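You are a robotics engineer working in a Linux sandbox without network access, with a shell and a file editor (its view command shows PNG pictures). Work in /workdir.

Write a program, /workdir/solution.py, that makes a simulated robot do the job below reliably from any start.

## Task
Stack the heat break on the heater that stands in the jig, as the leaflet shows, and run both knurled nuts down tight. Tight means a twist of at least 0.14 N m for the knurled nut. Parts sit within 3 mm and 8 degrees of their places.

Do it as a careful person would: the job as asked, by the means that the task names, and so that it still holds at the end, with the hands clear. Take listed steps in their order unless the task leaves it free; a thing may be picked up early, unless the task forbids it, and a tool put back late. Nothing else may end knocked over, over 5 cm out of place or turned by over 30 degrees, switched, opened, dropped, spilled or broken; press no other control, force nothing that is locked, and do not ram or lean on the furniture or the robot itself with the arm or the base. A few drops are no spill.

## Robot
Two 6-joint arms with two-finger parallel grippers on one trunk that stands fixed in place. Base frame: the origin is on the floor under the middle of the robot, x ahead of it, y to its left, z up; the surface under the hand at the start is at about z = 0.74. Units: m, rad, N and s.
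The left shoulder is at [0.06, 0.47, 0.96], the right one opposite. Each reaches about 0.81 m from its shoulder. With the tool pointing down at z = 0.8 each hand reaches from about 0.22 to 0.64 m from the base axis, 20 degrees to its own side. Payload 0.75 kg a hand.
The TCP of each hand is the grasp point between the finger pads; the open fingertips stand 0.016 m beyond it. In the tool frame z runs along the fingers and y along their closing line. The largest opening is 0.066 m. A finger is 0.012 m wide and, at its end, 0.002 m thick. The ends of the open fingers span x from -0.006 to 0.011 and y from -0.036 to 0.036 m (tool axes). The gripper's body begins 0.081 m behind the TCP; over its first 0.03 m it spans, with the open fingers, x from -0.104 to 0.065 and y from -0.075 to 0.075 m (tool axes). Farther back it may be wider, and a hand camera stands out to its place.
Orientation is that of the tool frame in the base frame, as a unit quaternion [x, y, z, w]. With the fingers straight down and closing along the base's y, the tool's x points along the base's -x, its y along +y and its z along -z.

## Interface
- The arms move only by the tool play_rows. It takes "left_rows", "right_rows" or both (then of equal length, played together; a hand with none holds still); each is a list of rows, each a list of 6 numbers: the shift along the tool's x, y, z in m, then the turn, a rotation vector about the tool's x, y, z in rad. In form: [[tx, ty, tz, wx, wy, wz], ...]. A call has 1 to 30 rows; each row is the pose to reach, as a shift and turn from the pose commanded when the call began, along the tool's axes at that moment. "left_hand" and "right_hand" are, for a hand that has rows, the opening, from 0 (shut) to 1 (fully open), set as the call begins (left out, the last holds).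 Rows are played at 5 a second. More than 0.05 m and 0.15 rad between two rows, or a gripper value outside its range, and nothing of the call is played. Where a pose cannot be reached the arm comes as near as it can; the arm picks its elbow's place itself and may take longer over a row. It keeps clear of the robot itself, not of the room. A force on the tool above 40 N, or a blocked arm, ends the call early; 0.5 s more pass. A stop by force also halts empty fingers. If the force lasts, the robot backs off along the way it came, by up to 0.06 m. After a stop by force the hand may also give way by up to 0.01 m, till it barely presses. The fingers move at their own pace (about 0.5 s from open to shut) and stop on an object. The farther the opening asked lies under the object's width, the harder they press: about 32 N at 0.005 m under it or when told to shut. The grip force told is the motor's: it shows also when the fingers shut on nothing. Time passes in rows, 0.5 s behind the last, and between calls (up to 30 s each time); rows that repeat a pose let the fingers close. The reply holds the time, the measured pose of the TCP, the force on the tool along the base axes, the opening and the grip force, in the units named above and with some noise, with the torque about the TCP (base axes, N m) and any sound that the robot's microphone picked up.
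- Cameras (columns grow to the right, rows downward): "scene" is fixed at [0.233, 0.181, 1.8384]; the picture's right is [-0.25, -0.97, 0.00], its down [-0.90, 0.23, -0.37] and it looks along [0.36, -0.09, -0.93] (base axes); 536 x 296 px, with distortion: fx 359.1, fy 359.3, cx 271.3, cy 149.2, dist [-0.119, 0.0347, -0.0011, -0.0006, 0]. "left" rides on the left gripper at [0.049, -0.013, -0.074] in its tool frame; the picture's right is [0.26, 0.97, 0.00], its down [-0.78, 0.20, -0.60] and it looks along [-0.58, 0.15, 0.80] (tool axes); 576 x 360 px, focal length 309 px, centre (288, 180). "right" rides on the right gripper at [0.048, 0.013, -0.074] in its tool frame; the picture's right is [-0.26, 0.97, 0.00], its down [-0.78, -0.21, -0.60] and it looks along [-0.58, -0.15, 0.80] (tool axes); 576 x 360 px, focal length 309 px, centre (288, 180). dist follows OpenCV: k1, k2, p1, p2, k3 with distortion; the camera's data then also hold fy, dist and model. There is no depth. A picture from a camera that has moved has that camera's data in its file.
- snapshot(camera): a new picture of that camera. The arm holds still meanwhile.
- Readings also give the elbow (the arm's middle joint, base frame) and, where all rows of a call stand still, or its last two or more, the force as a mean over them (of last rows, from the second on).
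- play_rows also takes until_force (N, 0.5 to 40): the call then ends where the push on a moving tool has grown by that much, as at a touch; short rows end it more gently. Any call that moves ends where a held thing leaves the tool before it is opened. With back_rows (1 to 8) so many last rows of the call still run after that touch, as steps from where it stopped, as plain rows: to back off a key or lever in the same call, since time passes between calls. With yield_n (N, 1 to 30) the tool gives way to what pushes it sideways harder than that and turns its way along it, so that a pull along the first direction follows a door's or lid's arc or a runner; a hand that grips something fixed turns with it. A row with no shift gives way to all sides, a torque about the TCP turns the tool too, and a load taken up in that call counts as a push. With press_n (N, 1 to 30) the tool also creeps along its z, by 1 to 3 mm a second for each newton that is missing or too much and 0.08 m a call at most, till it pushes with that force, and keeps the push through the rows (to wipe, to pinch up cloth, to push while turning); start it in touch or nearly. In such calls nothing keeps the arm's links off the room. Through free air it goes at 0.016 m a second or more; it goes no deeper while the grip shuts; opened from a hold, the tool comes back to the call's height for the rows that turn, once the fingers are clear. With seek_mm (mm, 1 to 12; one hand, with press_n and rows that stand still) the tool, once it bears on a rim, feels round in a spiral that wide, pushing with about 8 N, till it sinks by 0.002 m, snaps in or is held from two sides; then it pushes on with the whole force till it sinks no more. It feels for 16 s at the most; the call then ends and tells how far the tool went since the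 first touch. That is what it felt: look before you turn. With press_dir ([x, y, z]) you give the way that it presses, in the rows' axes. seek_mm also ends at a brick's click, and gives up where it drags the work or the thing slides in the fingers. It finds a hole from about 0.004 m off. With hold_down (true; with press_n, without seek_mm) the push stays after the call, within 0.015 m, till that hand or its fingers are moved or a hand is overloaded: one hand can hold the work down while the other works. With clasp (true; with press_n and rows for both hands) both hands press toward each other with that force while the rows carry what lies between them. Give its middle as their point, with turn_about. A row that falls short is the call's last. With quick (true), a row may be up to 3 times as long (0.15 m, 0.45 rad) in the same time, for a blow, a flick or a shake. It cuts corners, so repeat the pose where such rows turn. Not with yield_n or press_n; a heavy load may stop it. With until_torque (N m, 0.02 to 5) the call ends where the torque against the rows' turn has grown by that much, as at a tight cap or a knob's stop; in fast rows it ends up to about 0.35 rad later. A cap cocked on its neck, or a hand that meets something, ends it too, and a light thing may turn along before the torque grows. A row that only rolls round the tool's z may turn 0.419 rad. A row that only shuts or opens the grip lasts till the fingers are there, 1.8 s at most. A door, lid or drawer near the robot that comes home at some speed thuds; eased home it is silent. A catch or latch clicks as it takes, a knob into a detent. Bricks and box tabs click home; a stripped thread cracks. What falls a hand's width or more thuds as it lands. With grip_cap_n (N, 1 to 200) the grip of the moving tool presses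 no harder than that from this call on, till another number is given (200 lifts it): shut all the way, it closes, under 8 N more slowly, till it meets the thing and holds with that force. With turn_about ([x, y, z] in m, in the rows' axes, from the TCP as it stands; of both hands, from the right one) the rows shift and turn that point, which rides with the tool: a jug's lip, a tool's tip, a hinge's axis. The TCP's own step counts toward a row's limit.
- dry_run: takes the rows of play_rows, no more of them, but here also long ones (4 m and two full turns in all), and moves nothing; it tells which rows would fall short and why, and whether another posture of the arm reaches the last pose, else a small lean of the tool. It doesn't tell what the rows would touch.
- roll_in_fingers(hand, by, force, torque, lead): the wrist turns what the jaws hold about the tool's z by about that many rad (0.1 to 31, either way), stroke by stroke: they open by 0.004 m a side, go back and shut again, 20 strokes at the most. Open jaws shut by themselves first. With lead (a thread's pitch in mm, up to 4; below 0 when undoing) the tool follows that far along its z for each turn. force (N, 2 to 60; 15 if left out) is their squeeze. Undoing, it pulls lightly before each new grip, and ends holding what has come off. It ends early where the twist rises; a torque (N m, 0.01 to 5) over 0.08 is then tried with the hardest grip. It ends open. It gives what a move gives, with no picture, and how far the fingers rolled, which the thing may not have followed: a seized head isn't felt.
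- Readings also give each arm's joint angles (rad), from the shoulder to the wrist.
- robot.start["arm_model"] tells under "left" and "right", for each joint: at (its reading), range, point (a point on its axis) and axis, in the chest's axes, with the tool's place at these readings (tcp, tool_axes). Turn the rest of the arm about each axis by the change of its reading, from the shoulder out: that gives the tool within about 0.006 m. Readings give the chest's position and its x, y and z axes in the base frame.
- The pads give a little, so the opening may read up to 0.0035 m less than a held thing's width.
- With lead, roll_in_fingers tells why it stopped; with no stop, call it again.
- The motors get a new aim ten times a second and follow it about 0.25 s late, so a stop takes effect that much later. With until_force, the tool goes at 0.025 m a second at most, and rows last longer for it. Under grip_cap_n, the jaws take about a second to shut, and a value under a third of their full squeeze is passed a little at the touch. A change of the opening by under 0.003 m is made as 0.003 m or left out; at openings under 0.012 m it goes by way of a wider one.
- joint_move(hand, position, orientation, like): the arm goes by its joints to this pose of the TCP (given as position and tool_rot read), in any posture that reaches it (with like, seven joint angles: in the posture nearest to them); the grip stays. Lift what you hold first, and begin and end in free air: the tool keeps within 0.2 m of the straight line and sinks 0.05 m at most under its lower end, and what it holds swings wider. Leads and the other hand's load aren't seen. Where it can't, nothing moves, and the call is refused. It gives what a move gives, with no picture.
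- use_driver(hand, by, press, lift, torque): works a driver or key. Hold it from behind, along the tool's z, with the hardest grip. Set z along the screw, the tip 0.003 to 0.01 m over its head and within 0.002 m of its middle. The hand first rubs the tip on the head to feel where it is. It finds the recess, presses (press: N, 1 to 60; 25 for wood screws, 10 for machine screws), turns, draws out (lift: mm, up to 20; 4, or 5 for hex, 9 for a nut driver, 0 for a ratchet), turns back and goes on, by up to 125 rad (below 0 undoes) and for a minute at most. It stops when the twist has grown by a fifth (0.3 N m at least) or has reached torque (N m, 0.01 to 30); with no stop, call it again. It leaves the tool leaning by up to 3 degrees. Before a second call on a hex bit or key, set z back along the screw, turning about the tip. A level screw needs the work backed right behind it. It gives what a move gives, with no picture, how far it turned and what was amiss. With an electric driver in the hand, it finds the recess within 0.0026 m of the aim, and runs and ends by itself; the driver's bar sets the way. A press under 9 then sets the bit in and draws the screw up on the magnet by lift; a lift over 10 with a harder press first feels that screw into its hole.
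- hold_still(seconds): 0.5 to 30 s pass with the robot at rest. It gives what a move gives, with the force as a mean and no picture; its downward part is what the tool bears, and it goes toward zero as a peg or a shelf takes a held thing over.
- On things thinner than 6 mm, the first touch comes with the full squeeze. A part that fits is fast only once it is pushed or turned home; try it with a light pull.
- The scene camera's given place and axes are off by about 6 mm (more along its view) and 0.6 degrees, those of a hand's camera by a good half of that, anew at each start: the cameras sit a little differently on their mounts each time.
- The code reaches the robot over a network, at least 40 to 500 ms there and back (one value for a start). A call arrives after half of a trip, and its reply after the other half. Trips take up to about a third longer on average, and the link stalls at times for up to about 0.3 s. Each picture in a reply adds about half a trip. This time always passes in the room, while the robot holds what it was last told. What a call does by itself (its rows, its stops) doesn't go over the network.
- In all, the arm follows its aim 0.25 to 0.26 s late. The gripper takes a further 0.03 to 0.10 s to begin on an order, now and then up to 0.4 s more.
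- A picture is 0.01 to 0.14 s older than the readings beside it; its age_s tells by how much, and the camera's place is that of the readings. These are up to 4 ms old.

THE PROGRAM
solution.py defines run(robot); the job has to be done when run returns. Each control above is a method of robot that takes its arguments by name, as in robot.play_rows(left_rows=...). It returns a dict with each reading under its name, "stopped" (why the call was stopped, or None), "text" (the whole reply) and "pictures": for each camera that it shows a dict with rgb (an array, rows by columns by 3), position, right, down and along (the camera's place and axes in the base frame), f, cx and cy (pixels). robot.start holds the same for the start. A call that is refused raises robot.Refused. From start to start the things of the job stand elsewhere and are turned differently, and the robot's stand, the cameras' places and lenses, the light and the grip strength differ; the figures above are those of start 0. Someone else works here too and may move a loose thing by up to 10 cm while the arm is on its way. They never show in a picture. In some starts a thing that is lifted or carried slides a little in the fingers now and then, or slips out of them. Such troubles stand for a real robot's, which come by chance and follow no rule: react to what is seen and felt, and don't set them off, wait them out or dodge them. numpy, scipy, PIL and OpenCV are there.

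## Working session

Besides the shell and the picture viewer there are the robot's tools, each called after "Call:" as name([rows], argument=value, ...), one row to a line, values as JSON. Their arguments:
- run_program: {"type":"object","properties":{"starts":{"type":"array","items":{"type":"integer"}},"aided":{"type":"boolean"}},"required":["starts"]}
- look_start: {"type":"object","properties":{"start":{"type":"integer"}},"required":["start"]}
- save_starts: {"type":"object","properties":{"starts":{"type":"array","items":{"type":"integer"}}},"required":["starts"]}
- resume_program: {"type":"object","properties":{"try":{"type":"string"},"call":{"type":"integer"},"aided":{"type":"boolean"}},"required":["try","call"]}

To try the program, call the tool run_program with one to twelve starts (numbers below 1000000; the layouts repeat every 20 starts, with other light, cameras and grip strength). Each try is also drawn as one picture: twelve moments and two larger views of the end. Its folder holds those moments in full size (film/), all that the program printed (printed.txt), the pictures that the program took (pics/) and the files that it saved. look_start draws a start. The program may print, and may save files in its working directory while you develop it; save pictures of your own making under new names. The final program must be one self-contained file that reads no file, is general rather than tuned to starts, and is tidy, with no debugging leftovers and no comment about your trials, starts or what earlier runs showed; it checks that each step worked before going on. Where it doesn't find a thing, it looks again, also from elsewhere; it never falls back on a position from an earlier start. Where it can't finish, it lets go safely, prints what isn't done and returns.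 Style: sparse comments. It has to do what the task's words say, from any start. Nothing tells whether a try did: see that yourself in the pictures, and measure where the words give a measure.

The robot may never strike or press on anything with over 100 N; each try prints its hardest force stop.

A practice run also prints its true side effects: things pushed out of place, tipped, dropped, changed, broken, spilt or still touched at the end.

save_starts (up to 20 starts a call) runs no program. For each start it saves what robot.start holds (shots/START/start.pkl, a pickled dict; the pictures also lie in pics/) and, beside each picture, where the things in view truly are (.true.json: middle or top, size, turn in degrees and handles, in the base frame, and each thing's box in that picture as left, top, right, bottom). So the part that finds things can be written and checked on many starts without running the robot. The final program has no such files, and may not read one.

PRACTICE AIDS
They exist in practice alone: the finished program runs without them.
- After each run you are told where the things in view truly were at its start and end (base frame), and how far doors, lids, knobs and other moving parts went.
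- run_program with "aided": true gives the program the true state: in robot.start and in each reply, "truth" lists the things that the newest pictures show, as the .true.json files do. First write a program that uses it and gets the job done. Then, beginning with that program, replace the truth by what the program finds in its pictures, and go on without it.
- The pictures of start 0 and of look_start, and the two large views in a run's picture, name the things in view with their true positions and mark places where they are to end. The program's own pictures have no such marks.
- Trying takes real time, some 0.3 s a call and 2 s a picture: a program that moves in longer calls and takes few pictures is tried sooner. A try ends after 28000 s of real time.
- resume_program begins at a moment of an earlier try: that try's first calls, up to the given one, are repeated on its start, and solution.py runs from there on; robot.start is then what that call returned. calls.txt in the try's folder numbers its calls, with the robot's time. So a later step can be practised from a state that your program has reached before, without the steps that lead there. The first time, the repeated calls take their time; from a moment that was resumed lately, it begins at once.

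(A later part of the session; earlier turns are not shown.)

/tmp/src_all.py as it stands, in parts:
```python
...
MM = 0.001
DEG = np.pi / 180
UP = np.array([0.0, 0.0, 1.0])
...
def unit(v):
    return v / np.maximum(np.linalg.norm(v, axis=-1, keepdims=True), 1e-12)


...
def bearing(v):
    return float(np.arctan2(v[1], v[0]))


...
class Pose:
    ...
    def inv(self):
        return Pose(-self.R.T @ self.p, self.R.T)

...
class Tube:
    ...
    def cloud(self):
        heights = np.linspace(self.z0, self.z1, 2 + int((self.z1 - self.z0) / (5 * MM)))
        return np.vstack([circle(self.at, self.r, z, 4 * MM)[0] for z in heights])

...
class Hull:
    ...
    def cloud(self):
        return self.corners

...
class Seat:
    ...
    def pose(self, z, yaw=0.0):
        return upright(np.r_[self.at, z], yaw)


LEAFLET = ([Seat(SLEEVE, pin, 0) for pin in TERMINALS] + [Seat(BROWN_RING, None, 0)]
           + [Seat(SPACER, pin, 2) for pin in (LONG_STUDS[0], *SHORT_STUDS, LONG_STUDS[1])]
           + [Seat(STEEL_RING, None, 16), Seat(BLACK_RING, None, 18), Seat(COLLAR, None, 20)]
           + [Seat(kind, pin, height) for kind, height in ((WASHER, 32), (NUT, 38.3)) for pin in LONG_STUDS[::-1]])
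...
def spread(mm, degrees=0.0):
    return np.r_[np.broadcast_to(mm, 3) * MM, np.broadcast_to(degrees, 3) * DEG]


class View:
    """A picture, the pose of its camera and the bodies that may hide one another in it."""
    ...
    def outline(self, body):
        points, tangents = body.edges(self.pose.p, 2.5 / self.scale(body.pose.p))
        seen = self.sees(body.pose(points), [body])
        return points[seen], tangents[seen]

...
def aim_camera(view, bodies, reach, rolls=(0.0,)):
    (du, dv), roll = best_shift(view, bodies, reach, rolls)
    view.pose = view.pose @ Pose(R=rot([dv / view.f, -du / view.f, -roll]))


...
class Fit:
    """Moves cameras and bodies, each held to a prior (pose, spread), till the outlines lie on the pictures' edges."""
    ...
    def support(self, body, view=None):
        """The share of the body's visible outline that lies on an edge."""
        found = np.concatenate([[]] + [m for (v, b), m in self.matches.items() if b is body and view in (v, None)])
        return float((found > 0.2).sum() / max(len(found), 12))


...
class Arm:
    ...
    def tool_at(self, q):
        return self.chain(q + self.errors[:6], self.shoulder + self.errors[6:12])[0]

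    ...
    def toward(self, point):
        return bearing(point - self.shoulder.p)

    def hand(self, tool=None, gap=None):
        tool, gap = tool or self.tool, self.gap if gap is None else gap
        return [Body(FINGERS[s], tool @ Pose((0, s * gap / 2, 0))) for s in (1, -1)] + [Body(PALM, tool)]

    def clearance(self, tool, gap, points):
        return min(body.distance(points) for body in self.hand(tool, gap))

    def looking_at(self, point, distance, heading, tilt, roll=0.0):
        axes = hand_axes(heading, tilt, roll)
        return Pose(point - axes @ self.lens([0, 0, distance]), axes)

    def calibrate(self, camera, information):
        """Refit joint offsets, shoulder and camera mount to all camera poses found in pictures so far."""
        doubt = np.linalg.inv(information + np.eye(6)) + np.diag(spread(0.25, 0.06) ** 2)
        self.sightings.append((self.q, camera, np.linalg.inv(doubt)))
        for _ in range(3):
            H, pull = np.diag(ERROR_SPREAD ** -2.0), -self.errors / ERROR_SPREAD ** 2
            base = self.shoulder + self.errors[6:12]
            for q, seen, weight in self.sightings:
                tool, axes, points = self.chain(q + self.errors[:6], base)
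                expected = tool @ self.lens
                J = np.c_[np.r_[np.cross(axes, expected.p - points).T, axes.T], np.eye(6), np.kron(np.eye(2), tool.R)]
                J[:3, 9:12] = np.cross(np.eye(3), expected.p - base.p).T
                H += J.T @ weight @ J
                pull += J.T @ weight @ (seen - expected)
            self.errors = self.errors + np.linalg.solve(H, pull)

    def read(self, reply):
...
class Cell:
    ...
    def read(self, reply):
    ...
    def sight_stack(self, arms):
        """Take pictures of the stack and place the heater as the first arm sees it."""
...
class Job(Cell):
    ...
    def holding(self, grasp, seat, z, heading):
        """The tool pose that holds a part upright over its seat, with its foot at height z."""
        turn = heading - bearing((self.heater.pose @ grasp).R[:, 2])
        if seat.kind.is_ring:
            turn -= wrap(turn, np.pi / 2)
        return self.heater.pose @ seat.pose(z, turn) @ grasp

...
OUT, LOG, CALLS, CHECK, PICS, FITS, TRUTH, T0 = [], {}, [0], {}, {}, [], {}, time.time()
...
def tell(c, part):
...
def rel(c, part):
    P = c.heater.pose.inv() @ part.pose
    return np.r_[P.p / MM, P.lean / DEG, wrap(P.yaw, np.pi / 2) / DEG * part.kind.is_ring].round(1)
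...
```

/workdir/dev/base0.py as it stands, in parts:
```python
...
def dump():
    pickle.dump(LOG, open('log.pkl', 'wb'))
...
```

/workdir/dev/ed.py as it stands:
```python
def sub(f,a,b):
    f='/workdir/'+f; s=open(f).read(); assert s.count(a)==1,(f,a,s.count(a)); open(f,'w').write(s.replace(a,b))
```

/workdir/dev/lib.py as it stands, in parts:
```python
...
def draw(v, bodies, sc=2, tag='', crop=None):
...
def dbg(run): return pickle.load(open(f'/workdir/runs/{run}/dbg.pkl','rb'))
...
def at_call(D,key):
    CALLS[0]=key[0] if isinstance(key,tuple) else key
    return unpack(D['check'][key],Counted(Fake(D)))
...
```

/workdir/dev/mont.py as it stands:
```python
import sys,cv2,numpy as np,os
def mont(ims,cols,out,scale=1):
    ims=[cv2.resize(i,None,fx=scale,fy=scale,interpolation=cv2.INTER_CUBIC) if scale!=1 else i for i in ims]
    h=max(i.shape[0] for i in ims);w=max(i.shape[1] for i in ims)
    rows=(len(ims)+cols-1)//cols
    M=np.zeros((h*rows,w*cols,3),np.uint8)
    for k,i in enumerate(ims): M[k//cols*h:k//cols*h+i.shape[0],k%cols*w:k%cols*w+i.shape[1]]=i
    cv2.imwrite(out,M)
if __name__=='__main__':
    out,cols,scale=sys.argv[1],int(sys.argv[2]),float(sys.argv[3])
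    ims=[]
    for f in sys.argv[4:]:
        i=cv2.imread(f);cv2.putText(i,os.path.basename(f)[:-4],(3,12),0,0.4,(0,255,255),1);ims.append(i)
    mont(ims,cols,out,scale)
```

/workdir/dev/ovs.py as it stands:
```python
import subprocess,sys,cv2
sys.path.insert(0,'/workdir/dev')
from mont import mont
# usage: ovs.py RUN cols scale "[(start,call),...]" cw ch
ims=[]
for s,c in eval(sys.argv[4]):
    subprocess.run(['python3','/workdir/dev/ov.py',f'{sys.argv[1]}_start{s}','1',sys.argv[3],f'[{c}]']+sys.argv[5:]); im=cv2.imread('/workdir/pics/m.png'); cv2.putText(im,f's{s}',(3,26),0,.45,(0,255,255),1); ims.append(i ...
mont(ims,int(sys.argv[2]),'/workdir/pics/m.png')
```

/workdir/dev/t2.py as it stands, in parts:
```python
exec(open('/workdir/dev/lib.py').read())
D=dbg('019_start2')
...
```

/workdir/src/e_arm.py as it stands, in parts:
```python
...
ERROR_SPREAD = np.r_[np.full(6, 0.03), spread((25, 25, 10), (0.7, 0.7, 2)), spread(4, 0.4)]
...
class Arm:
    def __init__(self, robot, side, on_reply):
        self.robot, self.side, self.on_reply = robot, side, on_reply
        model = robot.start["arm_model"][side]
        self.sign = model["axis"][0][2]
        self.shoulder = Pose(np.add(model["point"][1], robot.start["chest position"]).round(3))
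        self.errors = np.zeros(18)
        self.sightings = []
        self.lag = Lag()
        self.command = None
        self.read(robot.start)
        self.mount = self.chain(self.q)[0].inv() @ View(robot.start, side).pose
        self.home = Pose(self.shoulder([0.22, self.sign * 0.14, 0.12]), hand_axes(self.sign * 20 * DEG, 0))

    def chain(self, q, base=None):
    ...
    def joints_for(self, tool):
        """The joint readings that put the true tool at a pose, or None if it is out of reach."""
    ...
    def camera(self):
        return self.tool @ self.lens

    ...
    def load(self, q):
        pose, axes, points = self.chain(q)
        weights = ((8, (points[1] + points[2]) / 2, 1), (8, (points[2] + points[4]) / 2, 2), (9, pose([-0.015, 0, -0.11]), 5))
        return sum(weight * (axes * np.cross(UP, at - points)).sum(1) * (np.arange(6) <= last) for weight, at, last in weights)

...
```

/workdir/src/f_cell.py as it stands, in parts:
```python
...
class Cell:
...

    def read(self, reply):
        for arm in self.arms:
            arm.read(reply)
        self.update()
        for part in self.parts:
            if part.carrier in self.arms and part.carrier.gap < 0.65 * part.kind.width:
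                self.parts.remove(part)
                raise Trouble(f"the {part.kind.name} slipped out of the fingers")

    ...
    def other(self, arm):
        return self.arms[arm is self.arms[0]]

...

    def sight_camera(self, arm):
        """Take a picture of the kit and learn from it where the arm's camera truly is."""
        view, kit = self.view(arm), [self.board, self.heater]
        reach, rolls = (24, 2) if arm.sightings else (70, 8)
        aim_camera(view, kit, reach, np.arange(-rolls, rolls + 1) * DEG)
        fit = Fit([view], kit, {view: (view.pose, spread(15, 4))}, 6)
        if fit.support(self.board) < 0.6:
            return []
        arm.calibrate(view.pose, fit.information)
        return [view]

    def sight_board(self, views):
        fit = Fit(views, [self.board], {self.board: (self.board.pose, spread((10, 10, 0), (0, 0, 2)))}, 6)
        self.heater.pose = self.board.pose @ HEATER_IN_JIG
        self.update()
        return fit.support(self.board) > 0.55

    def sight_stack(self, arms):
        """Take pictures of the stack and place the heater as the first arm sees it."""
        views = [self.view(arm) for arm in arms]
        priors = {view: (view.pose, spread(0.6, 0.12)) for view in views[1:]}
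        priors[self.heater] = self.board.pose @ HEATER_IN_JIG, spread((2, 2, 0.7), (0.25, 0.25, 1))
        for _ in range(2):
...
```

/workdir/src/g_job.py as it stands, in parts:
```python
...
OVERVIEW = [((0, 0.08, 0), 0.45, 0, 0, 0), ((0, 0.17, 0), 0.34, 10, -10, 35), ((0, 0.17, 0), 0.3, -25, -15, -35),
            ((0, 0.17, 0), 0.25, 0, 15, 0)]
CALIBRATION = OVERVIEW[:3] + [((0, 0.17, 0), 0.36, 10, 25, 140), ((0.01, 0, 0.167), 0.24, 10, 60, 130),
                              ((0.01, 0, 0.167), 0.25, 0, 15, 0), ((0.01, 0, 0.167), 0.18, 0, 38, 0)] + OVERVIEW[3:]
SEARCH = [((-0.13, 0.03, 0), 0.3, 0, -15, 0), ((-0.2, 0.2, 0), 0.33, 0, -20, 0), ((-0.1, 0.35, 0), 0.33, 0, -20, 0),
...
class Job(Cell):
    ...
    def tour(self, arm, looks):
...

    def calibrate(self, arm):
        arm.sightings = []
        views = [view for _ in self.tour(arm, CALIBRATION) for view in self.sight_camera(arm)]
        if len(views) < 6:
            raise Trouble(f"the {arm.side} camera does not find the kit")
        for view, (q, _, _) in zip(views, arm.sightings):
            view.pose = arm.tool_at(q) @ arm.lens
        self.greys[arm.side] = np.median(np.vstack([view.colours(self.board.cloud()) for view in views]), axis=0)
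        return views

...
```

```bash
cd /workdir && cat > dev/cal_data.py <<'EOF'
exec(open('/workdir/dev/lib.py').read())
out={}
for s in range(12):
    D=dbg(f'019_start{s}'); keys=[k for k in D['check'] if isinstance(k,tuple)]; c,_=at_call(D,keys[0])
    ns=sorted(D['pics'])[1:17]
    out[s]=(D['check'][keys[0]],{n:D['pics'][n] for n in ns})
    print(s,*[(len(a.sightings),max(np.linalg.norm((x-a.tool_at(q)@a.lens)[:3]/MM) for q,x,w in a.sightings).round(1).item()) for a in c.arms],' '.join(l.split('[')[1].replace("'","").replace(',','').strip() for l in open(f'runs/019_start{s}/out.txt') if 'calibrate' in l))
pickle.dump(out,open('/tmp/cal.pkl','wb'))
EOF
python3 dev/cal_data.py
```

```text
0 (8, 0.7) (8, 0.7) 0.81 0.95 0.88 0.86 0.94 0.92 0.97 0.93] 0.86 0.96 0.97 0.98 0.96 0.97 1.00 0.91]
1 (8, 0.9) (8, 0.4) 0.85 0.98 0.92 0.94 0.98 0.94 0.99 0.96] 0.85 0.95 0.97 0.98 0.95 0.97 0.94 0.90]
2 (8, 1.2) (8, 5.1) 0.86 0.96 0.95 0.93 0.97 0.94 0.97 0.95] 0.85 0.68 0.96 0.76 0.96 0.97 0.97 0.90]
3 (8, 1.2) (8, 0.7) 0.88 0.96 0.96 0.99 0.98 0.94 0.97 0.95] 0.84 0.97 0.97 0.94 0.98 0.96 0.98 0.94]
4 (8, 1.0) (8, 2.3) 0.94 0.99 0.95 0.96 0.97 0.94 0.96 0.94] 0.81 0.85 0.95 0.94 0.92 0.94 0.95 0.90]
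5 (8, 0.5) (8, 0.9) 0.76 0.94 0.91 0.94 0.92 0.92 0.98 0.94] 0.83 0.96 0.96 0.99 0.97 0.96 0.95 0.87]
6 (8, 1.0) (8, 0.9) 0.89 0.97 0.93 0.96 0.96 0.94 0.96 0.96] 0.86 0.96 0.96 0.95 0.98 0.97 0.97 0.93]
7 (8, 0.9) (8, 0.5) 0.80 0.94 0.95 0.90 0.94 0.93 0.97 0.95] 0.81 0.87 0.91 0.92 0.90 0.91 0.92 0.88]
8 (8, 2.8) (8, 0.6) 0.83 0.89 0.94 0.90 0.92 0.93 0.97 0.93] 0.85 0.94 0.96 0.98 0.96 0.97 0.98 0.90]
9 (8, 0.6) (8, 0.7) 0.83 0.93 0.91 0.89 0.90 0.90 0.95 0.91] 0.86 0.93 0.95 0.91 0.96 0.97 0.98 0.91]
10 (8, 0.9) (8, 0.8) 0.97 0.95 0.89 0.91 0.95 0.92 0.97 0.97] 0.91 0.95 0.98 0.97 0.97 0.97 0.97 0.92]
11 (8, 0.6) (8, 1.5) 0.81 0.93 0.95 0.94 0.97 0.92 0.97 0.93] 0.78 0.90 0.90 0.88 0.89 0.90 0.97 0.89]
```

```bash
cd /workdir && python3 - <<'EOF'
exec(open('/workdir/dev/ed.py').read())
s=open('src/e_arm.py').read()
a=s.index('    def calibrate(self'); b=s.index('    def read(self')
s=s[:a]+'''    def calibrate(self):
        """Fit joint offsets, shoulder and camera mount to the camera poses found in pictures, discounting odd ones."""
        for tolerance in (np.inf, np.inf, 100, 30, 10, 10):
            H, pull = np.diag(ERROR_SPREAD ** -2.0), -self.errors / ERROR_SPREAD ** 2
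            base = self.shoulder + self.errors[6:12]
            for view, (q, information) in self.sightings.items():
                tool, axes, points = self.chain(q + self.errors[:6], base)
                expected = tool @ self.lens
                miss = view.pose - expected
                J = np.c_[np.r_[np.cross(axes, expected.p - points).T, axes.T], np.eye(6), np.kron(np.eye(2), tool.R)]
                J[:3, 9:12] = np.cross(np.eye(3), expected.p - base.p).T
                weight = np.linalg.inv(np.linalg.inv(information + np.eye(6)) + np.diag(spread(0.25, 0.06) ** 2))
                weight /= 1 + miss @ weight @ miss / tolerance
                H += J.T @ weight @ J
                pull += J.T @ weight @ miss
            self.errors = self.errors + np.linalg.solve(H, pull)

'''+s[b:]
s=s.replace('self.sightings = []','self.sightings = {}')
open('src/e_arm.py','w').write(s)
s=open('src/f_cell.py').read()
a=s.index('    def sight_camera(self'); b=s.index('    def sight_board(self')
s=s[:a]+'''    def sight_camera(self, arm):
        """Take a picture of the kit and learn from it where the arm's camera truly is."""
        view, kit = self.view(arm), [self.board, self.heater]
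        reach, rolls = (36, 3) if arm.sightings else (70, 8)
        aim_camera(view, kit, reach, np.arange(-rolls, rolls + 1) * DEG)
        fit = Fit([view], kit, {view: (view.pose, spread(15, 4))}, 6)
        if fit.support(self.board) > 0.6:
            arm.sightings[view] = arm.q, fit.information
            arm.calibrate()

    def review_sightings(self, arm):
        """Fit each picture again, from where all of them together put its camera."""
        for _ in range(2):
            for view, (q, _) in arm.sightings.items():
                view.pose = arm.tool_at(q) @ arm.lens
                fit = Fit([view], [self.board, self.heater], {view: (view.pose, spread(5, 1))})
                arm.sightings[view] = q, fit.information
            arm.calibrate()
        views, arm.sightings = list(arm.sightings), {}
        return views

'''+s[b:]
open('src/f_cell.py','w').write(s)
sub('src/g_job.py','''        arm.sightings = []
        views = [view for _ in self.tour(arm, CALIBRATION) for view in self.sight_camera(arm)]
''','''        for _ in self.tour(arm, CALIBRATION):
            self.sight_camera(arm)
        views = self.review_sightings(arm)
''')
sub('src/g_job.py','''        for view, (q, _, _) in zip(views, arm.sightings):
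            view.pose = arm.tool_at(q) @ arm.lens
''','')
sub('src/g_job.py','''CALIBRATION = OVERVIEW[:3] + [((0, 0.17, 0), 0.36, 10, 25, 140), ((0.01, 0, 0.167), 0.24, 10, 60, 130),
                              ((0.01, 0, 0.167), 0.25, 0, 15, 0), ((0.01, 0, 0.167), 0.18, 0, 38, 0)] + OVERVIEW[3:]''',
'''CALIBRATION = OVERVIEW[:1] + [((0.01, 0, 0.167), 0.25, 0, 15, 0), ((0.01, 0, 0.167), 0.18, 0, 38, 0),
                              ((0.01, 0, 0.167), 0.24, 10, 60, 130), ((0, 0.17, 0), 0.36, 10, 25, 140)] + OVERVIEW[1:]''')
EOF
cat > dev/t2.py <<'EOF'
exec(open('/workdir/dev/lib.py').read())
A=pickle.load(open('/tmp/cal.pkl','rb'))
for s in eval(sys.argv[1]):
    blob,P=A[s]; D=dict(check={0:blob},pics=P,truth={}); c,_=at_call(D,0); parts=c.parts; c.parts=[]; ns=sorted(P); out=[]
    for i,a in enumerate(c.arms):
        qs=[x[0] for x in a.sightings]; a.sightings={}; E0=a.errors; a.errors=np.zeros(18); o=c.other(a); o.q=o.joints_for(o.home); a.gap=.066
        for k in (0,5,6,4,3,1,2,7):
            a.q=qs[k]; CALLS[0]=ns[8*i+k]-1; c.sight_camera(a)
        S=dict(a.sightings); f1=FITS[-8:]; V=c.review_sightings(a)
        out+=[' '.join(f1),'|',min(FITS[-7:]),'res %.1f'%max(np.linalg.norm((v.pose-a.tool_at(S[v][0])@a.lens)[:3]/MM) for v in V),'  ']
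    print(s,*out)
EOF
(python3 dev/t2.py "range(6)" > /tmp/a & python3 dev/t2.py "range(6,12)" > /tmp/b; wait); cat /tmp/a /tmp/b
```

```text
0 0.81 0.92 0.97 0.94 0.87 0.97 0.89 0.93 | 0.87 res 0.7    0.86 0.95 0.94 0.95 0.98 0.98 0.99 0.91 | 0.91 res 0.8   
1 0.85 0.94 0.99 0.98 0.94 0.99 0.93 0.96 | 0.93 res 0.9    0.85 0.96 0.94 0.96 0.98 0.95 0.98 0.91 | 0.91 res 0.4   
2 0.86 0.94 0.96 0.98 0.93 0.98 0.95 0.95 | 0.93 res 1.2    0.85 0.97 0.97 0.96 0.99 0.95 0.99 0.90 | 0.90 res 0.6   
3 0.88 0.94 0.97 0.97 0.99 0.97 0.95 0.95 | 0.94 res 1.1    0.84 0.91 0.94 0.97 0.94 0.97 0.97 0.94 | 0.91 res 0.7   
4 0.95 0.92 0.92 0.97 0.96 0.99 0.96 0.94 | 0.91 res 1.0    0.81 0.93 0.94 0.93 0.95 0.92 0.95 0.90 | 0.90 res 0.7   
5 0.76 0.92 0.98 0.91 0.94 0.98 0.94 0.94 | 0.91 res 0.5    0.83 0.95 0.94 0.97 0.99 0.96 0.97 0.87 | 0.87 res 0.9   
6 0.89 0.93 0.94 0.96 0.96 0.99 0.93 0.96 | 0.93 res 0.9    0.86 0.96 0.86 0.98 0.95 0.97 0.97 0.93 | 0.86 res 0.9   
7 0.79 0.91 0.96 0.94 0.90 0.98 0.95 0.95 | 0.90 res 0.9    0.81 0.91 0.92 0.89 0.93 0.87 0.91 0.88 | 0.87 res 0.5   
8 0.83 0.93 0.96 0.91 0.90 0.94 0.94 0.94 | 0.90 res 2.4    0.85 0.97 0.98 0.94 0.98 0.95 0.97 0.90 | 0.90 res 0.7   
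9 0.83 0.90 0.95 0.88 0.89 0.94 0.91 0.91 | 0.89 res 0.6    0.86 0.96 0.96 0.96 0.91 0.93 0.95 0.91 | 0.91 res 0.7   
10 0.97 0.91 0.96 0.95 0.91 0.98 0.90 0.97 | 0.90 res 0.9    0.91 0.97 0.97 0.96 0.97 0.95 0.98 0.92 | 0.92 res 0.8   
11 0.81 0.92 0.97 0.96 0.94 0.97 0.96 0.93 | 0.92 res 0.6    0.79 0.87 0.84 0.89 0.88 0.90 0.91 0.89 | 0.83 res 1.5   
```

```bash
cd /workdir && python3 dev/ovs.py 019 3 1.8 "[(7,459),(7,460),(7,362),(7,363),(3,535),(3,536)]" 260 200; grep "^  4[4-9][0-9] \|^  5[0-3][0-9] " runs/019_start3/out.txt | sed -E 's/( [01]\.[0-9]+\/[01]\.[0-9]+){6} d/ d/' | cut -c1-150 | head -16
```

```text
  440 choose_grasp right tilt 48.00 head 18.55
  442 sight_part 0.89 d [ 2.7 0.9 0. 0. -0. -0. ] T 198.5 39.6 0.3 y-90.0 t0
  446 sight_part 0.89 d [-2. -0.4 0.1 0. -0. -0. ] T 200.5 40.0 0.2 y-90.0 t0
  440 pick gap 14.50
  449 choose_descent 25.85 32.90
  451 sight_load 0.77/0.81 0.81/0.33 d [ 0.4 0. -0. 0.1 -0.2 0. ] at [-0.1 23. 60.5 0.3 0. ] T -22.9 -23.0 0.3 y-87.0 t0
  453 choose_descent 25.77 32.90
  459 sight_load 0.71/0.81 0.81/0.00 d [-0.9 -0.3 0.3 0. -0. 0. ] at [-0.4 22.3 47.2 0.5 0. ] T -22.5 -21.3 -0.4 y-87.0 t1
  462 sight_load 0.70/0.79 0.72/0.53 d [ 2.5 1.2 -0.9 0. -0.1 -0. ] at [ 2.5 23.4 38.9 0.3 0. ] T -25.5 -22.4 0.9 y-87.0 t0
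  465 sight_load 0.71/0.80 0.81/0.42 d [-2.4 -1.2 0.9 0. 0. -0. ] at [-3. 22. 48.5 0.2 0. ] T -20.0 -25.0 -0.6 y-87.0 t1
  470 sight_load 0.70/0.79 0.81/0.00 d [-0. -0. 0. 0. 0. -0.] at [ 0. 22.1 45.9 0.3 0. ] T -23.0 -22.1 -0.0 y-88.0 t1
  473 sight_load 0.69/0.81 0.77/0.83 d [ 3.3 1.3 -1.2 0.1 -0.3 -0. ] at [ 2.3 25.6 43. 0.5 0. ] T -27.3 -26.6 0.8 y-87.0 t0
  476 sight_load 0.73/0.80 0.79/0.67 d [-0.4 -0.2 0.1 0.1 -0.2 0. ] at [ 0.1 22.1 48.9 0.2 0. ] T -22.1 -24.1 0.9 y-87.0 t1
  481 sight_load 0.70/0.79 0.77/0.83 d [ 0.2 0.1 -0.1 0.1 -0.2 -0. ] at [ 0.1 22.8 46.1 0.3 0. ] T -22.1 -25.8 0.8 y-87.0 t1
  484 sight_load 0.71/0.80 0.77/0.83 d [ 0.2 0.1 -0. 0.1 -0.1 0. ] at [ 1.4 22.7 43. 0.6 0. ] T -23.4 -24.7 0.8 y-88.0 t1
  487 sight_load 0.73/0.81 0.79/0.83 d [ 0.1 0. -0. 0.1 -0.1 0. ] at [ 0.2 23.3 51.8 0.5 0. ] T -23.2 -26.3 1.1 y-87.0 t1
```

View /workdir/pics/m.png

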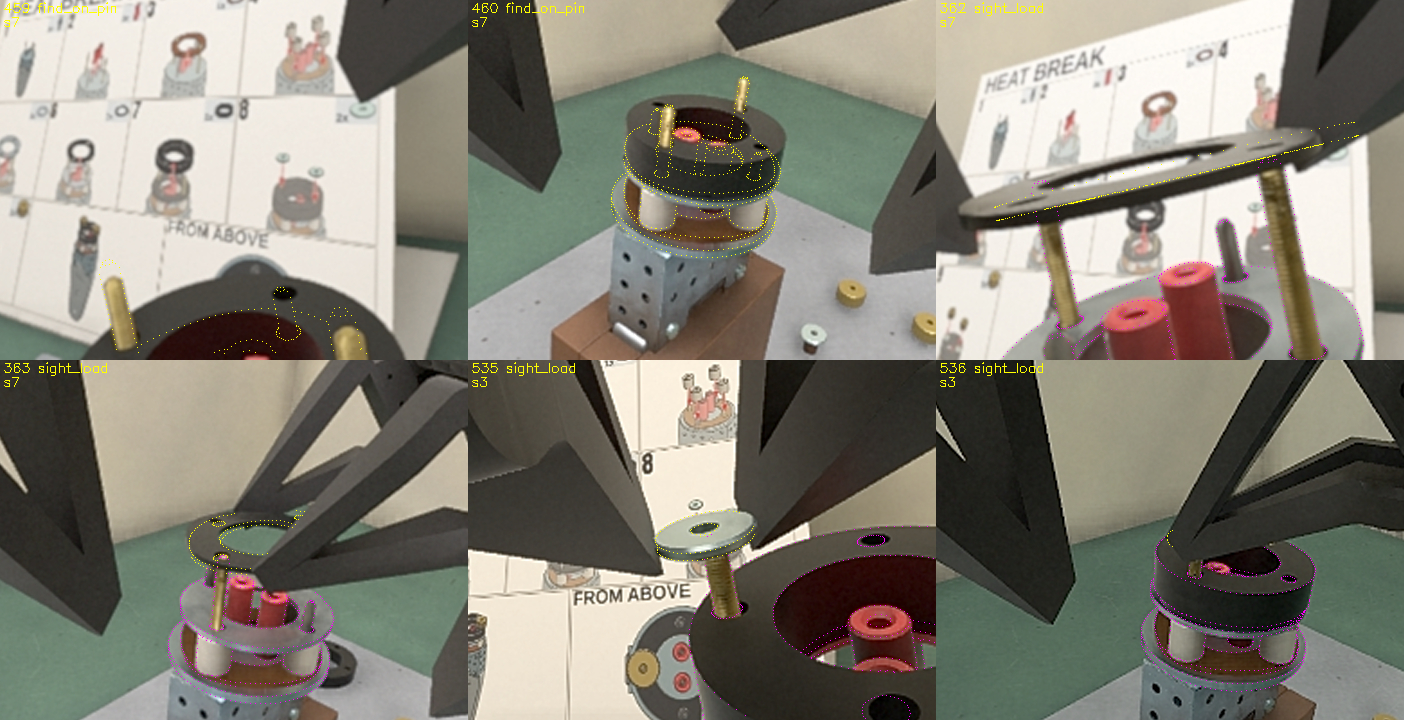

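```bash
cd /workdir && cat > dev/stat.py <<'EOF'
import sys,glob,re,numpy as np
R={}
for f in sorted(glob.glob(f'/workdir/runs/{sys.argv[1]}_start*/out.txt')):
    cur=None
    for l in open(f):
        w=l.split()
        if l.startswith('STEP'): cur=R.setdefault((int(w[3]),w[4]),dict(load=[],n=[],pin=[],part=[],gap=[],H=[])); cur['n'].append(0)
        elif len(w)>3 and w[1]=='sight_load' and '/' in w[3]:
            fits=[[float(y) for y in x.split('/')] for x in w[2:] if '/' in x]; cur['H'].append(fits[0]); cur['load'].append(fits[1]); cur['n'][-1]+=1
        elif len(w)>3 and w[1]=='find_on_pin' and '[' in l: cur['pin'].append([float(y) for y in w[3].split('/')]+[float(x) for x in l.split('[')[1].split(']')[0].split()][2:4])
        elif len(w)>3 and w[1]=='sight_part' and float(w[2])>.5: cur['part'].append(float(w[2]))
        elif len(w)>3 and w[1]=='pick' and w[3]!='None': cur['gap'].append(float(w[3]))
f=lambda x:'/'.join('%.2f'%v for v in np.atleast_1d(x)).replace('0.','.') 
for k,r in sorted(R.items()):
    if r['load'] and r['pin']: print(*k,'looks %.1f max %d'%(np.mean([n for n in r['n'] if n]),max(r['n'])),'H',f(np.min(r['H'],0)),'load',f(np.min(r['load'],0)),f(np.median(r['load'],0)),'pin',f(np.min(r['pin'],0)[:2]),'z %.1f-%.1f lean %.1f'%(np.min(r['pin'],0)[2],*np.max(r['pin'],0)[2:]),'part',min(r['part']),'gap',min(r['gap']),max(r['gap']))
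EOF
python3 dev/stat.py 019; grep "^  3[3-6][0-9] " runs/019_start7/out.txt | cut -c1-175 | tail -9; grep -A8 '^  142 sight_load' runs/019_start5/out.txt | cut -c1-160 | tail -7
cat > dev/t2.py <<'EOF'
exec(open('/workdir/dev/lib.py').read())
D=dbg('019_start3'); c,(part,)=at_call(D,(459,'sight_load')); L,R=c.arms; pic=dict(D['pics'][460]); pic['rgb']=cv2.imdecode(pic['rgb'],1)
seat=LEAFLET[10]; P=c.heater.pose(UP*.035)
for name,d,h,t,r,up in [('now',.2,22,30,0,0),('up',.19,22,28,0,.05),('up',.19,40,28,0,.05),('up',.2,40,20,0,.03),('up',.2,55,28,0,.03),('r',.24,10,60,130,0),('r',.22,10,70,130,0),('r',.22,30,70,160,0),('r',.2,0,50,90,0),('r',.2,0,50,-90,0),('r',.2,-10,45,-70,0),('r',.2,-10,45,70,0),('r',.22,0,60,-130,0),('r',.22,15,65,-130,0)]:
    T=L.looking_at(P+UP*up,d,L.toward(P)+L.sign*h*DEG,t*DEG,L.sign*r*DEG); q=L.joints_for(T); e=(T@L.lens).p-P; o=[]
    for seat in LEAFLET[10:12]:
      for hd in (18,42,66):
        W=c.holding(part.offset.inv(),seat,.047,hd*DEG); part.pose=W@part.offset
        v=View(dict(pictures=dict(x=pic)),'x',T@L.lens,[c.heater]+R.hand(W),L.hand(T,.066)[:2])
        o+=['%d/%d'%(len(v.outline(part)[0]),min(R.clearance(W+UP*.02,R.gap,np.vstack([b.cloud() for b in L.hand(T,.066)])),L.clearance(T,.066,np.vstack([b.cloud() for b in R.hand(W+UP*.02)])))/MM)]
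    print(name,d,h,t,r,up,'q3',q is not None and q[2].round(2),'dist %.2f az %.0f el %.0f'%(np.linalg.norm(e),bearing(-e)/DEG,np.arcsin(unit(e)[2])/DEG),len(v.outline(c.heater)[0]),*o)
EOF
python3 dev/t2.py
```

```text
0 red looks 3.6 max 6 H .57/.83 load .76/.80 .88/.97 pin .00/.88 z -0.3-0.2 lean 1.1 part 0.8 gap 8.4 9.0
1 red looks 5.8 max 16 H .82/.84 load .77/.86 .89/.97 pin .00/.87 z -0.3-0.4 lean 0.8 part 0.78 gap 8.4 8.8
2 brown looks 3.9 max 6 H .79/.82 load .96/.71 .98/.93 pin .00/.93 z -0.1-0.5 lean 0.7 part 0.9 gap 52.8 53.1
3 ceramic looks 4.2 max 11 H .83/.81 load .75/.74 .90/.95 pin .00/.96 z 1.6-2.5 lean 0.9 part 0.74 gap 10.8 11.1
4 ceramic looks 4.4 max 9 H .67/.83 load .71/.47 .89/.89 pin .00/.76 z 1.6-2.4 lean 0.6 part 0.7 gap 10.8 11.6
5 ceramic looks 5.4 max 14 H .81/.83 load .47/.31 .87/.80 pin .00/.93 z 1.8-2.4 lean 0.9 part 0.71 gap 10.9 11.7
6 ceramic looks 3.8 max 9 H .74/.83 load .64/.49 .88/.93 pin .00/.62 z 1.7-2.5 lean 0.5 part 0.65 gap 10.9 11.8
7 steel looks 3.9 max 12 H .71/.82 load .59/.78 .97/.90 pin .90/.85 z 15.8-16.2 lean 0.6 part 0.82 gap 56.1 56.4
8 black looks 3.5 max 7 H .59/.80 load .30/.62 .94/.87 pin .84/.68 z 17.1-18.0 lean 1.7 part 0.78 gap 52.8 53.1
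9 black looks 3.8 max 5 H .51/.71 load .92/.41 .98/.94 pin .78/.76 z 19.5-19.8 lean 0.9 part 0.92 gap 56.0 56.3
10 washer looks 7.5 max 25 H .69/.77 load .58/.00 .81/.83 pin .27/.33 z 31.5-44.9 lean 17.0 part 0.7 gap 14.2 15.1
11 washer looks 6.2 max 10 H .68/.79 load .67/.00 .88/.50 pin .79/.84 z 31.6-31.9 lean 1.5 part 0.65 gap 15.1 15.4
12 knurled looks 3.8 max 6 H .62/.77 load .72/.80 .84/.90 pin .90/.91 z 38.1-38.7 lean 1.3 part 0.86 gap 17.9 18.0
13 knurled looks 6.0 max 12 H .66/.77 load .79/.85 .84/.92 pin .90/.94 z 38.0-38.3 lean 1.0 part 0.83 gap 17.9 18.0
  344 sight_part 0.88 d [ 0.8 1.2 0.2 0. -0. -0. ] T 63.0 193.8 1.0 y-90.0 t0
  349 sight_part 0.89 d [-0.9 -0.1 0.5 0. -0. -0.3] T 63.9 194.0 0.5 y-90.0 t0
  342 pick gap 53.00
  352 choose_descent 42.38 26.90
  354 sight_load 0.85/0.83 0.52/0.83 0.44/0.60 0.52/0.69 0.43/0.36 0.48/0.41 0.29/0.19 d [-1.2 -0.9 -0.6 -3.6 3.4 0.2] at [-2.7 1.3 62.1 5.2 0.9] T 1.6 -4.4 0.8 y-89.0 t8
  356 choose_descent 42.31 24.90
  358 sight_load 0.78/0.83 0.55/0.80 0.54/0.80 0.58/0.66 0.45/0.29 0.34/0.30 0.36/0.34 d [ 0.5 0.1 -0.1 -0.1 -0.1 0. ] at [-0.7 0.1 45.6 0.6 0.3] T 0.7 -1.1 0.3 y-90.0 t2
  361 sight_load 0.79/0.85 0.53/0.77 0.53/0.77 0.71/0.51 0.40/0.48 0.36/0.28 0.44/0.33 d [ 2.7 -4.6 -0.9 -7.4 7.3 -4. ] at [ 3.3 -4.6 41.8 10.2 -4.2] T -3.4 4.5 1.1 y-91.0 t3
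  352 set_down released at [ 3.3 -4.6 41.8 10.2 -4.2]
  130 set_down released at [ 0.9 0.3 6.1 0.2 -0. ]
PRINT 147 Trying again: the left arm stopped: stopped in row 5 (left hand): the held thing left the tool; the commanded pose is now the measured one.
STEP 153 fill 2 brown fibre ring t 282.40 real 375
  155 find_on_pin 0.74/0.88 0.98/0.98 [ 0.4 0.3 -0.1 0.2 0.4] T -0.4 -0.3 -0.0 y-90.0 t0
STEP 157 fill 3 ceramic spacer t 291.20 real 381
  175 take_stock missing [] [('washer', -15, -120, 13, 0), ('knurled', -15, -185, 6, 0), ('washer', -70, -120, 13, 0), ('black', 76, -220, 6, 0), ('ceramic', -1
  175 choose_grasp left tilt 48.00 head 25.00
now 0.2 22 30 0 0 q3 1.13 dist 0.20 az -56 el 24 782 0/-51 9/-27 20/-19 0/-10 14/2 22/12
up 0.19 22 28 0 0.05 q3 0.83 dist 0.22 az -56 el 38 751 0/-44 12/-29 23/-7 1/-24 10/-1 24/15
up 0.19 40 28 0 0.05 q3 False dist 0.22 az -74 el 38 750 11/-30 23/-13 37/5 9/-3 19/12 34/32
up 0.2 40 20 0 0.03 q3 False dist 0.22 az -73 el 40 752 11/-39 22/-25 38/-7 10/-16 20/1 34/16
up 0.2 55 28 0 0.03 q3 False dist 0.21 az -89 el 33 747 15/-21 31/-3 43/14 12/9 28/23 35/39
r 0.24 10 60 130 0 q3 1.44 dist 0.24 az -17 el 55 662 0/-39 0/-20 6/-12 0/-16 3/-5 11/14
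r 0.22 10 70 130 0 q3 1.67 dist 0.22 az -24 el 47 708 0/-22 0/-7 10/4 0/0 4/18 11/28
r 0.22 30 70 160 0 q3 1.35 dist 0.22 az -68 el 56 757 5/-8 29/14 38/22 11/16 24/41 35/57
r 0.2 0 50 90 0 q3 1.28 dist 0.20 az 4 el 39 769 0/-53 0/-54 0/-21 0/-56 0/-27 0/-4
r 0.2 0 50 -90 0 q3 1.46 dist 0.20 az -83 el 24 784 14/-30 27/0 43/10 14/9 22/25 33/32
r 0.2 -10 45 -70 0 q3 1.51 dist 0.20 az -65 el 19 783 0/-47 17/-23 28/-7 1/-5 15/7 25/13
r 0.2 -10 45 70 0 q3 1.13 dist 0.20 az 10 el 32 752 0/-58 0/-43 0/-31 0/-45 0/-37 0/-6
r 0.22 0 60 -130 0 q3 1.51 dist 0.22 az -87 el 38 731 14/-5 30/14 42/28 12/25 27/46 36/57
r 0.22 15 65 -130 0 q3 1.4 dist 0.22 az -100 el 35 721 23/16 37/32 46/52 19/39 33/57 39/83
```

```bash
cd /workdir && python3 - <<'EOF'
import glob,re,numpy as np
for s in range(12):
    L=open(f'runs/019_start{s}/out.txt').read().split('\n'); first=False
    for l in L:
        if l.startswith('STEP'): st=l.split()[3:5]; first=True
        if 'sight_load' in l and ' d [' in l:
            d=np.array(l.split(' d [')[1].split(']')[0].split(),float); t=re.search(r' t(\d+)$',l); t=int(t[1]) if t else -1
            if (first and (t>=4 or np.linalg.norm(d[:3])>2.5)) or (t>=5): print(s,*st,'first'*first,l.split()[0],l.split()[3],l[l.index(' d ['):][:110])
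            first=False
EOF
sed -i "s/^for name,d,h,t,r,up in .*/for name,d,h,t,r,up in [('r',.2,h,t,r,0) for h,t,r in ((15,65,-130),(20,65,-145),(30,70,-155),(25,60,-140),(15,55,-130),(35,70,-150))]:/" dev/t2.py; sed -i "s/q\[2\].round(2)/q.round(1)/" dev/t2.py; python3 dev/t2.py
```

```text
1 11 washer first 377 0.91/0.00  d [-3.8 -1.1 0.8 0.1 -0.3 0. ] at [ -3.2 -23.2 58.9 0.1 0. ] T 25.2 21.2 -2.0 y-163.0 t0
3 8 black  407 0.30/0.62  d [ 0.3 0.3 0. 6.3 -6.4 -0. ] at [ 0.7 -1. 40.9 10. -1. ] T 0.4 2.1 -0.0 y-90.0 t10
7 5 ceramic first 255 0.82/0.31  d [-1.8 0.8 2. 0. 0. 0. ] at [-22.9 2.5 60.9 0.4 0. ] T 20.9 -25.4 -1.0 y-53.0 t0
7 8 black first 354 0.52/0.83  d [-1.2 -0.9 -0.6 -3.6 3.4 0.2] at [-2.7 1.3 62.1 5.2 0.9] T 1.6 -4.4 0.8 y-89.0 t8
8 6 ceramic first 226 0.88/0.86  d [-1.6 1.8 0.8 -0.1 0.1 -0. ] at [-1.3 24.5 60.8 0.3 -0. ] T -23.7 -26.5 0.1 y-44.0 t0
9 1 red  90 0.79/0.92  d [-0.2 0.3 -0.1 -0.1 0. 0. ] at [-7.8 0.4 11.8 0.5 0. ] T 7.7 -9.5 -1.2 y-65.0 t7
10 5 ceramic first 205 0.96/0.68  d [-2.4 1.8 1. 0. -0.2 -0. ] at [-25.3 1.4 59.2 0.3 0. ] T 23.3 -27.4 -0.3 y-67.0 t0
11 5 ceramic  277 0.88/0.56  d [ 2.4 -1.2 -0.2 0. -0. -0. ] at [-20. -1.3 32. 0.6 0. ] T 19.6 -20.6 0.9 y-60.0 t10
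11 5 ceramic  282 0.86/0.58  d [-1.5 1.3 0.8 0.7 -5.7 -0.4] at [-24.2 1.7 32.5 5.8 0. ] T 22.5 -26.5 -0.6 y-60.0 t9
11 5 ceramic  295 0.85/0.55  d [-0.3 0. 0. 0. -0. 0. ] at [-22.8 0.4 32. 0.2 0. ] T 22.4 -22.4 -0.1 y-57.0 t9
11 5 ceramic  298 0.88/0.56  d [-0.2 -0.1 0. -0.1 0.1 -0. ] at [-21.9 0.1 29.1 1. 0. ] T 22.0 -21.1 -0.2 y-57.0 t9
11 5 ceramic  301 0.82/0.67  d [ 2.1 -0.9 0.5 -4.7 -9.3 -0.1] at [-19.1 -1.2 35.7 10.3 0. ] T 20.2 -19.4 -0.6 y-56.0 t8
11 5 ceramic  315 0.85/0.59  d [-0.6 0.2 0. 0. 0. -0. ] at [-23.6 -0.7 34.3 0.3 0. ] T 24.6 -22.3 -0.4 y-58.0 t8
11 5 ceramic  319 0.78/0.71  d [ 2.1 -1. 0.5 -4.9 -9.2 -0.4] at [-19.9 -1.5 34.1 10.3 0. ] T 21.0 -20.1 -0.1 y-57.0 t8
11 10 washer first 467 0.60/0.58  d [-1.7 -1. 1.9 0. -0.1 0. ] at [-5.4 21.5 60.6 0.4 0. ] T -16.6 -26.5 -0.7 y-145.0 t1
r 0.2 15 65 -130 0 q3 [0.5 0.5 1.4 1.2 0.5 2.6] dist 0.20 az -100 el 35 779 26/13 43/28 50/40 18/36 35/52 40/69
r 0.2 20 65 -145 0 q3 [0.5 0.6 1.3 1.1 0.6 2.4] dist 0.20 az -103 el 43 811 33/3 44/14 53/32 24/22 38/40 43/61
r 0.2 30 70 -155 0 q3 [0.5 0.7 1.2 1.2 0.8 2.1] dist 0.20 az -107 el 45 810 36/9 47/21 57/32 26/28 39/45 44/61
r 0.2 25 60 -140 0 q3 [0.5 0.7 1.  0.9 0.8 2.7] dist 0.20 az -112 el 44 811 41/0 49/19 59/32 30/27 40/42 46/60
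r 0.2 15 55 -130 0 q3 False dist 0.20 az -105 el 42 804 33/-5 45/8 54/30 23/23 37/34 41/62
r 0.2 35 70 -150 0 q3 [0.4 0.8 1.  1.2 1.  2.2] dist 0.20 az -114 el 42 797 41/17 48/31 57/38 30/34 40/53 47/67
```

```bash
cd /workdir && cat > dev/t2.py <<'EOF'
exec(open('/workdir/dev/lib.py').read())
ims=[];rng=np.random.default_rng(0)
for s,n in ((7,354),(7,358),(3,407)):
    D=dbg(f'019_start{s}'); c,(part,)=at_call(D,(n,'sight_load')); a=part.carrier; e=part.pose
    V=c.sight_stack([a,c.other(a)]); F=[]
    for k in range(30):
        part.pose=e+rng.normal(size=6)*spread(1,3)*(k>0); w=(4,2.5,6)[k%3]
        f=Fit(V,[part],{part:(part.pose,spread(2,4))},w); F.append((round(f.support(part),2),w,k,part.pose))
    part.pose=max(F)[3]; print(s,n,[x[:2] for x in sorted(F)[::-1][:10]],rel(c,part),tell(c,part))
    ims+=[draw(V[0],[part],1.6,n,260)]
mont(ims,3,'/workdir/pics/m.png')
EOF
time python3 dev/t2.py; grep "^  \(39\|40\|41\)[0-9] sight_load" runs/019_start3/out.txt | cut -c1-175
```

```text
7 354 [(0.83, 6), (0.62, 4), (0.6, 6), (0.6, 6), (0.6, 6), (0.6, 4), (0.55, 6), (0.53, 2.5), (0.52, 6), (0.52, 2.5)] [-2.4  1.3 62.8  7.9  0.5] T 1.3 -4.4 0.1 y-89.0 t8
7 358 [(0.85, 6), (0.85, 4), (0.85, 2.5), (0.8, 6), (0.64, 2.5), (0.62, 4), (0.61, 6), (0.61, 6), (0.61, 4), (0.6, 6)] [-0.7  0.3 46.2  2.1 -0. ] T 0.7 -1.3 -0.3 y-90.0 t2
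3 407 [(0.94, 6), (0.94, 6), (0.94, 6), (0.94, 4), (0.93, 6), (0.93, 6), (0.71, 4), (0.7, 4), (0.66, 6), (0.58, 4)] [ 0.7 -1.  40.9 10.  -1. ] T 0.4 2.1 -0.0 y-90.0 t10
  392 sight_load 0.94/0.88 0.97/0.92 d [ 0.1 0.1 -0. 0. -0. -0. ] at [-0.6 0.5 45.9 0.2 -0.1] T -0.4 -0.5 -0.0 y-90.0 t0
  395 sight_load 0.89/0.86 0.97/0.90 d [ 0. 0. -0. -0.2 0.1 0. ] at [ 1. 0.9 43.7 0.4 -0.3] T -2.0 1.1 -0.8 y-91.0 t0
  398 sight_load 0.90/0.88 0.97/0.87 d [-0.1 -0.1 0. -0.1 0.1 0. ] at [ 0.9 -0.7 49.6 0.2 -0.3] T -0.9 1.7 -0.7 y-90.0 t0
  404 sight_load 0.93/0.87 0.97/0.92 d [-0. -0. 0. 0. 0. 0.] at [-0. 0.6 47.1 0.1 0. ] T -1.0 -0.6 -0.2 y-90.0 t0
  407 sight_load 0.59/0.85 0.30/0.62 0.35/0.65 0.58/0.42 0.95/0.89 d [ 0.3 0.3 0. 6.3 -6.4 -0. ] at [ 0.7 -1. 40.9 10. -1. ] T 0.4 2.1 -0.0 y-90.0 t10
real	0m10.203s
user	0m10.121s
sys	0m0.256s
```

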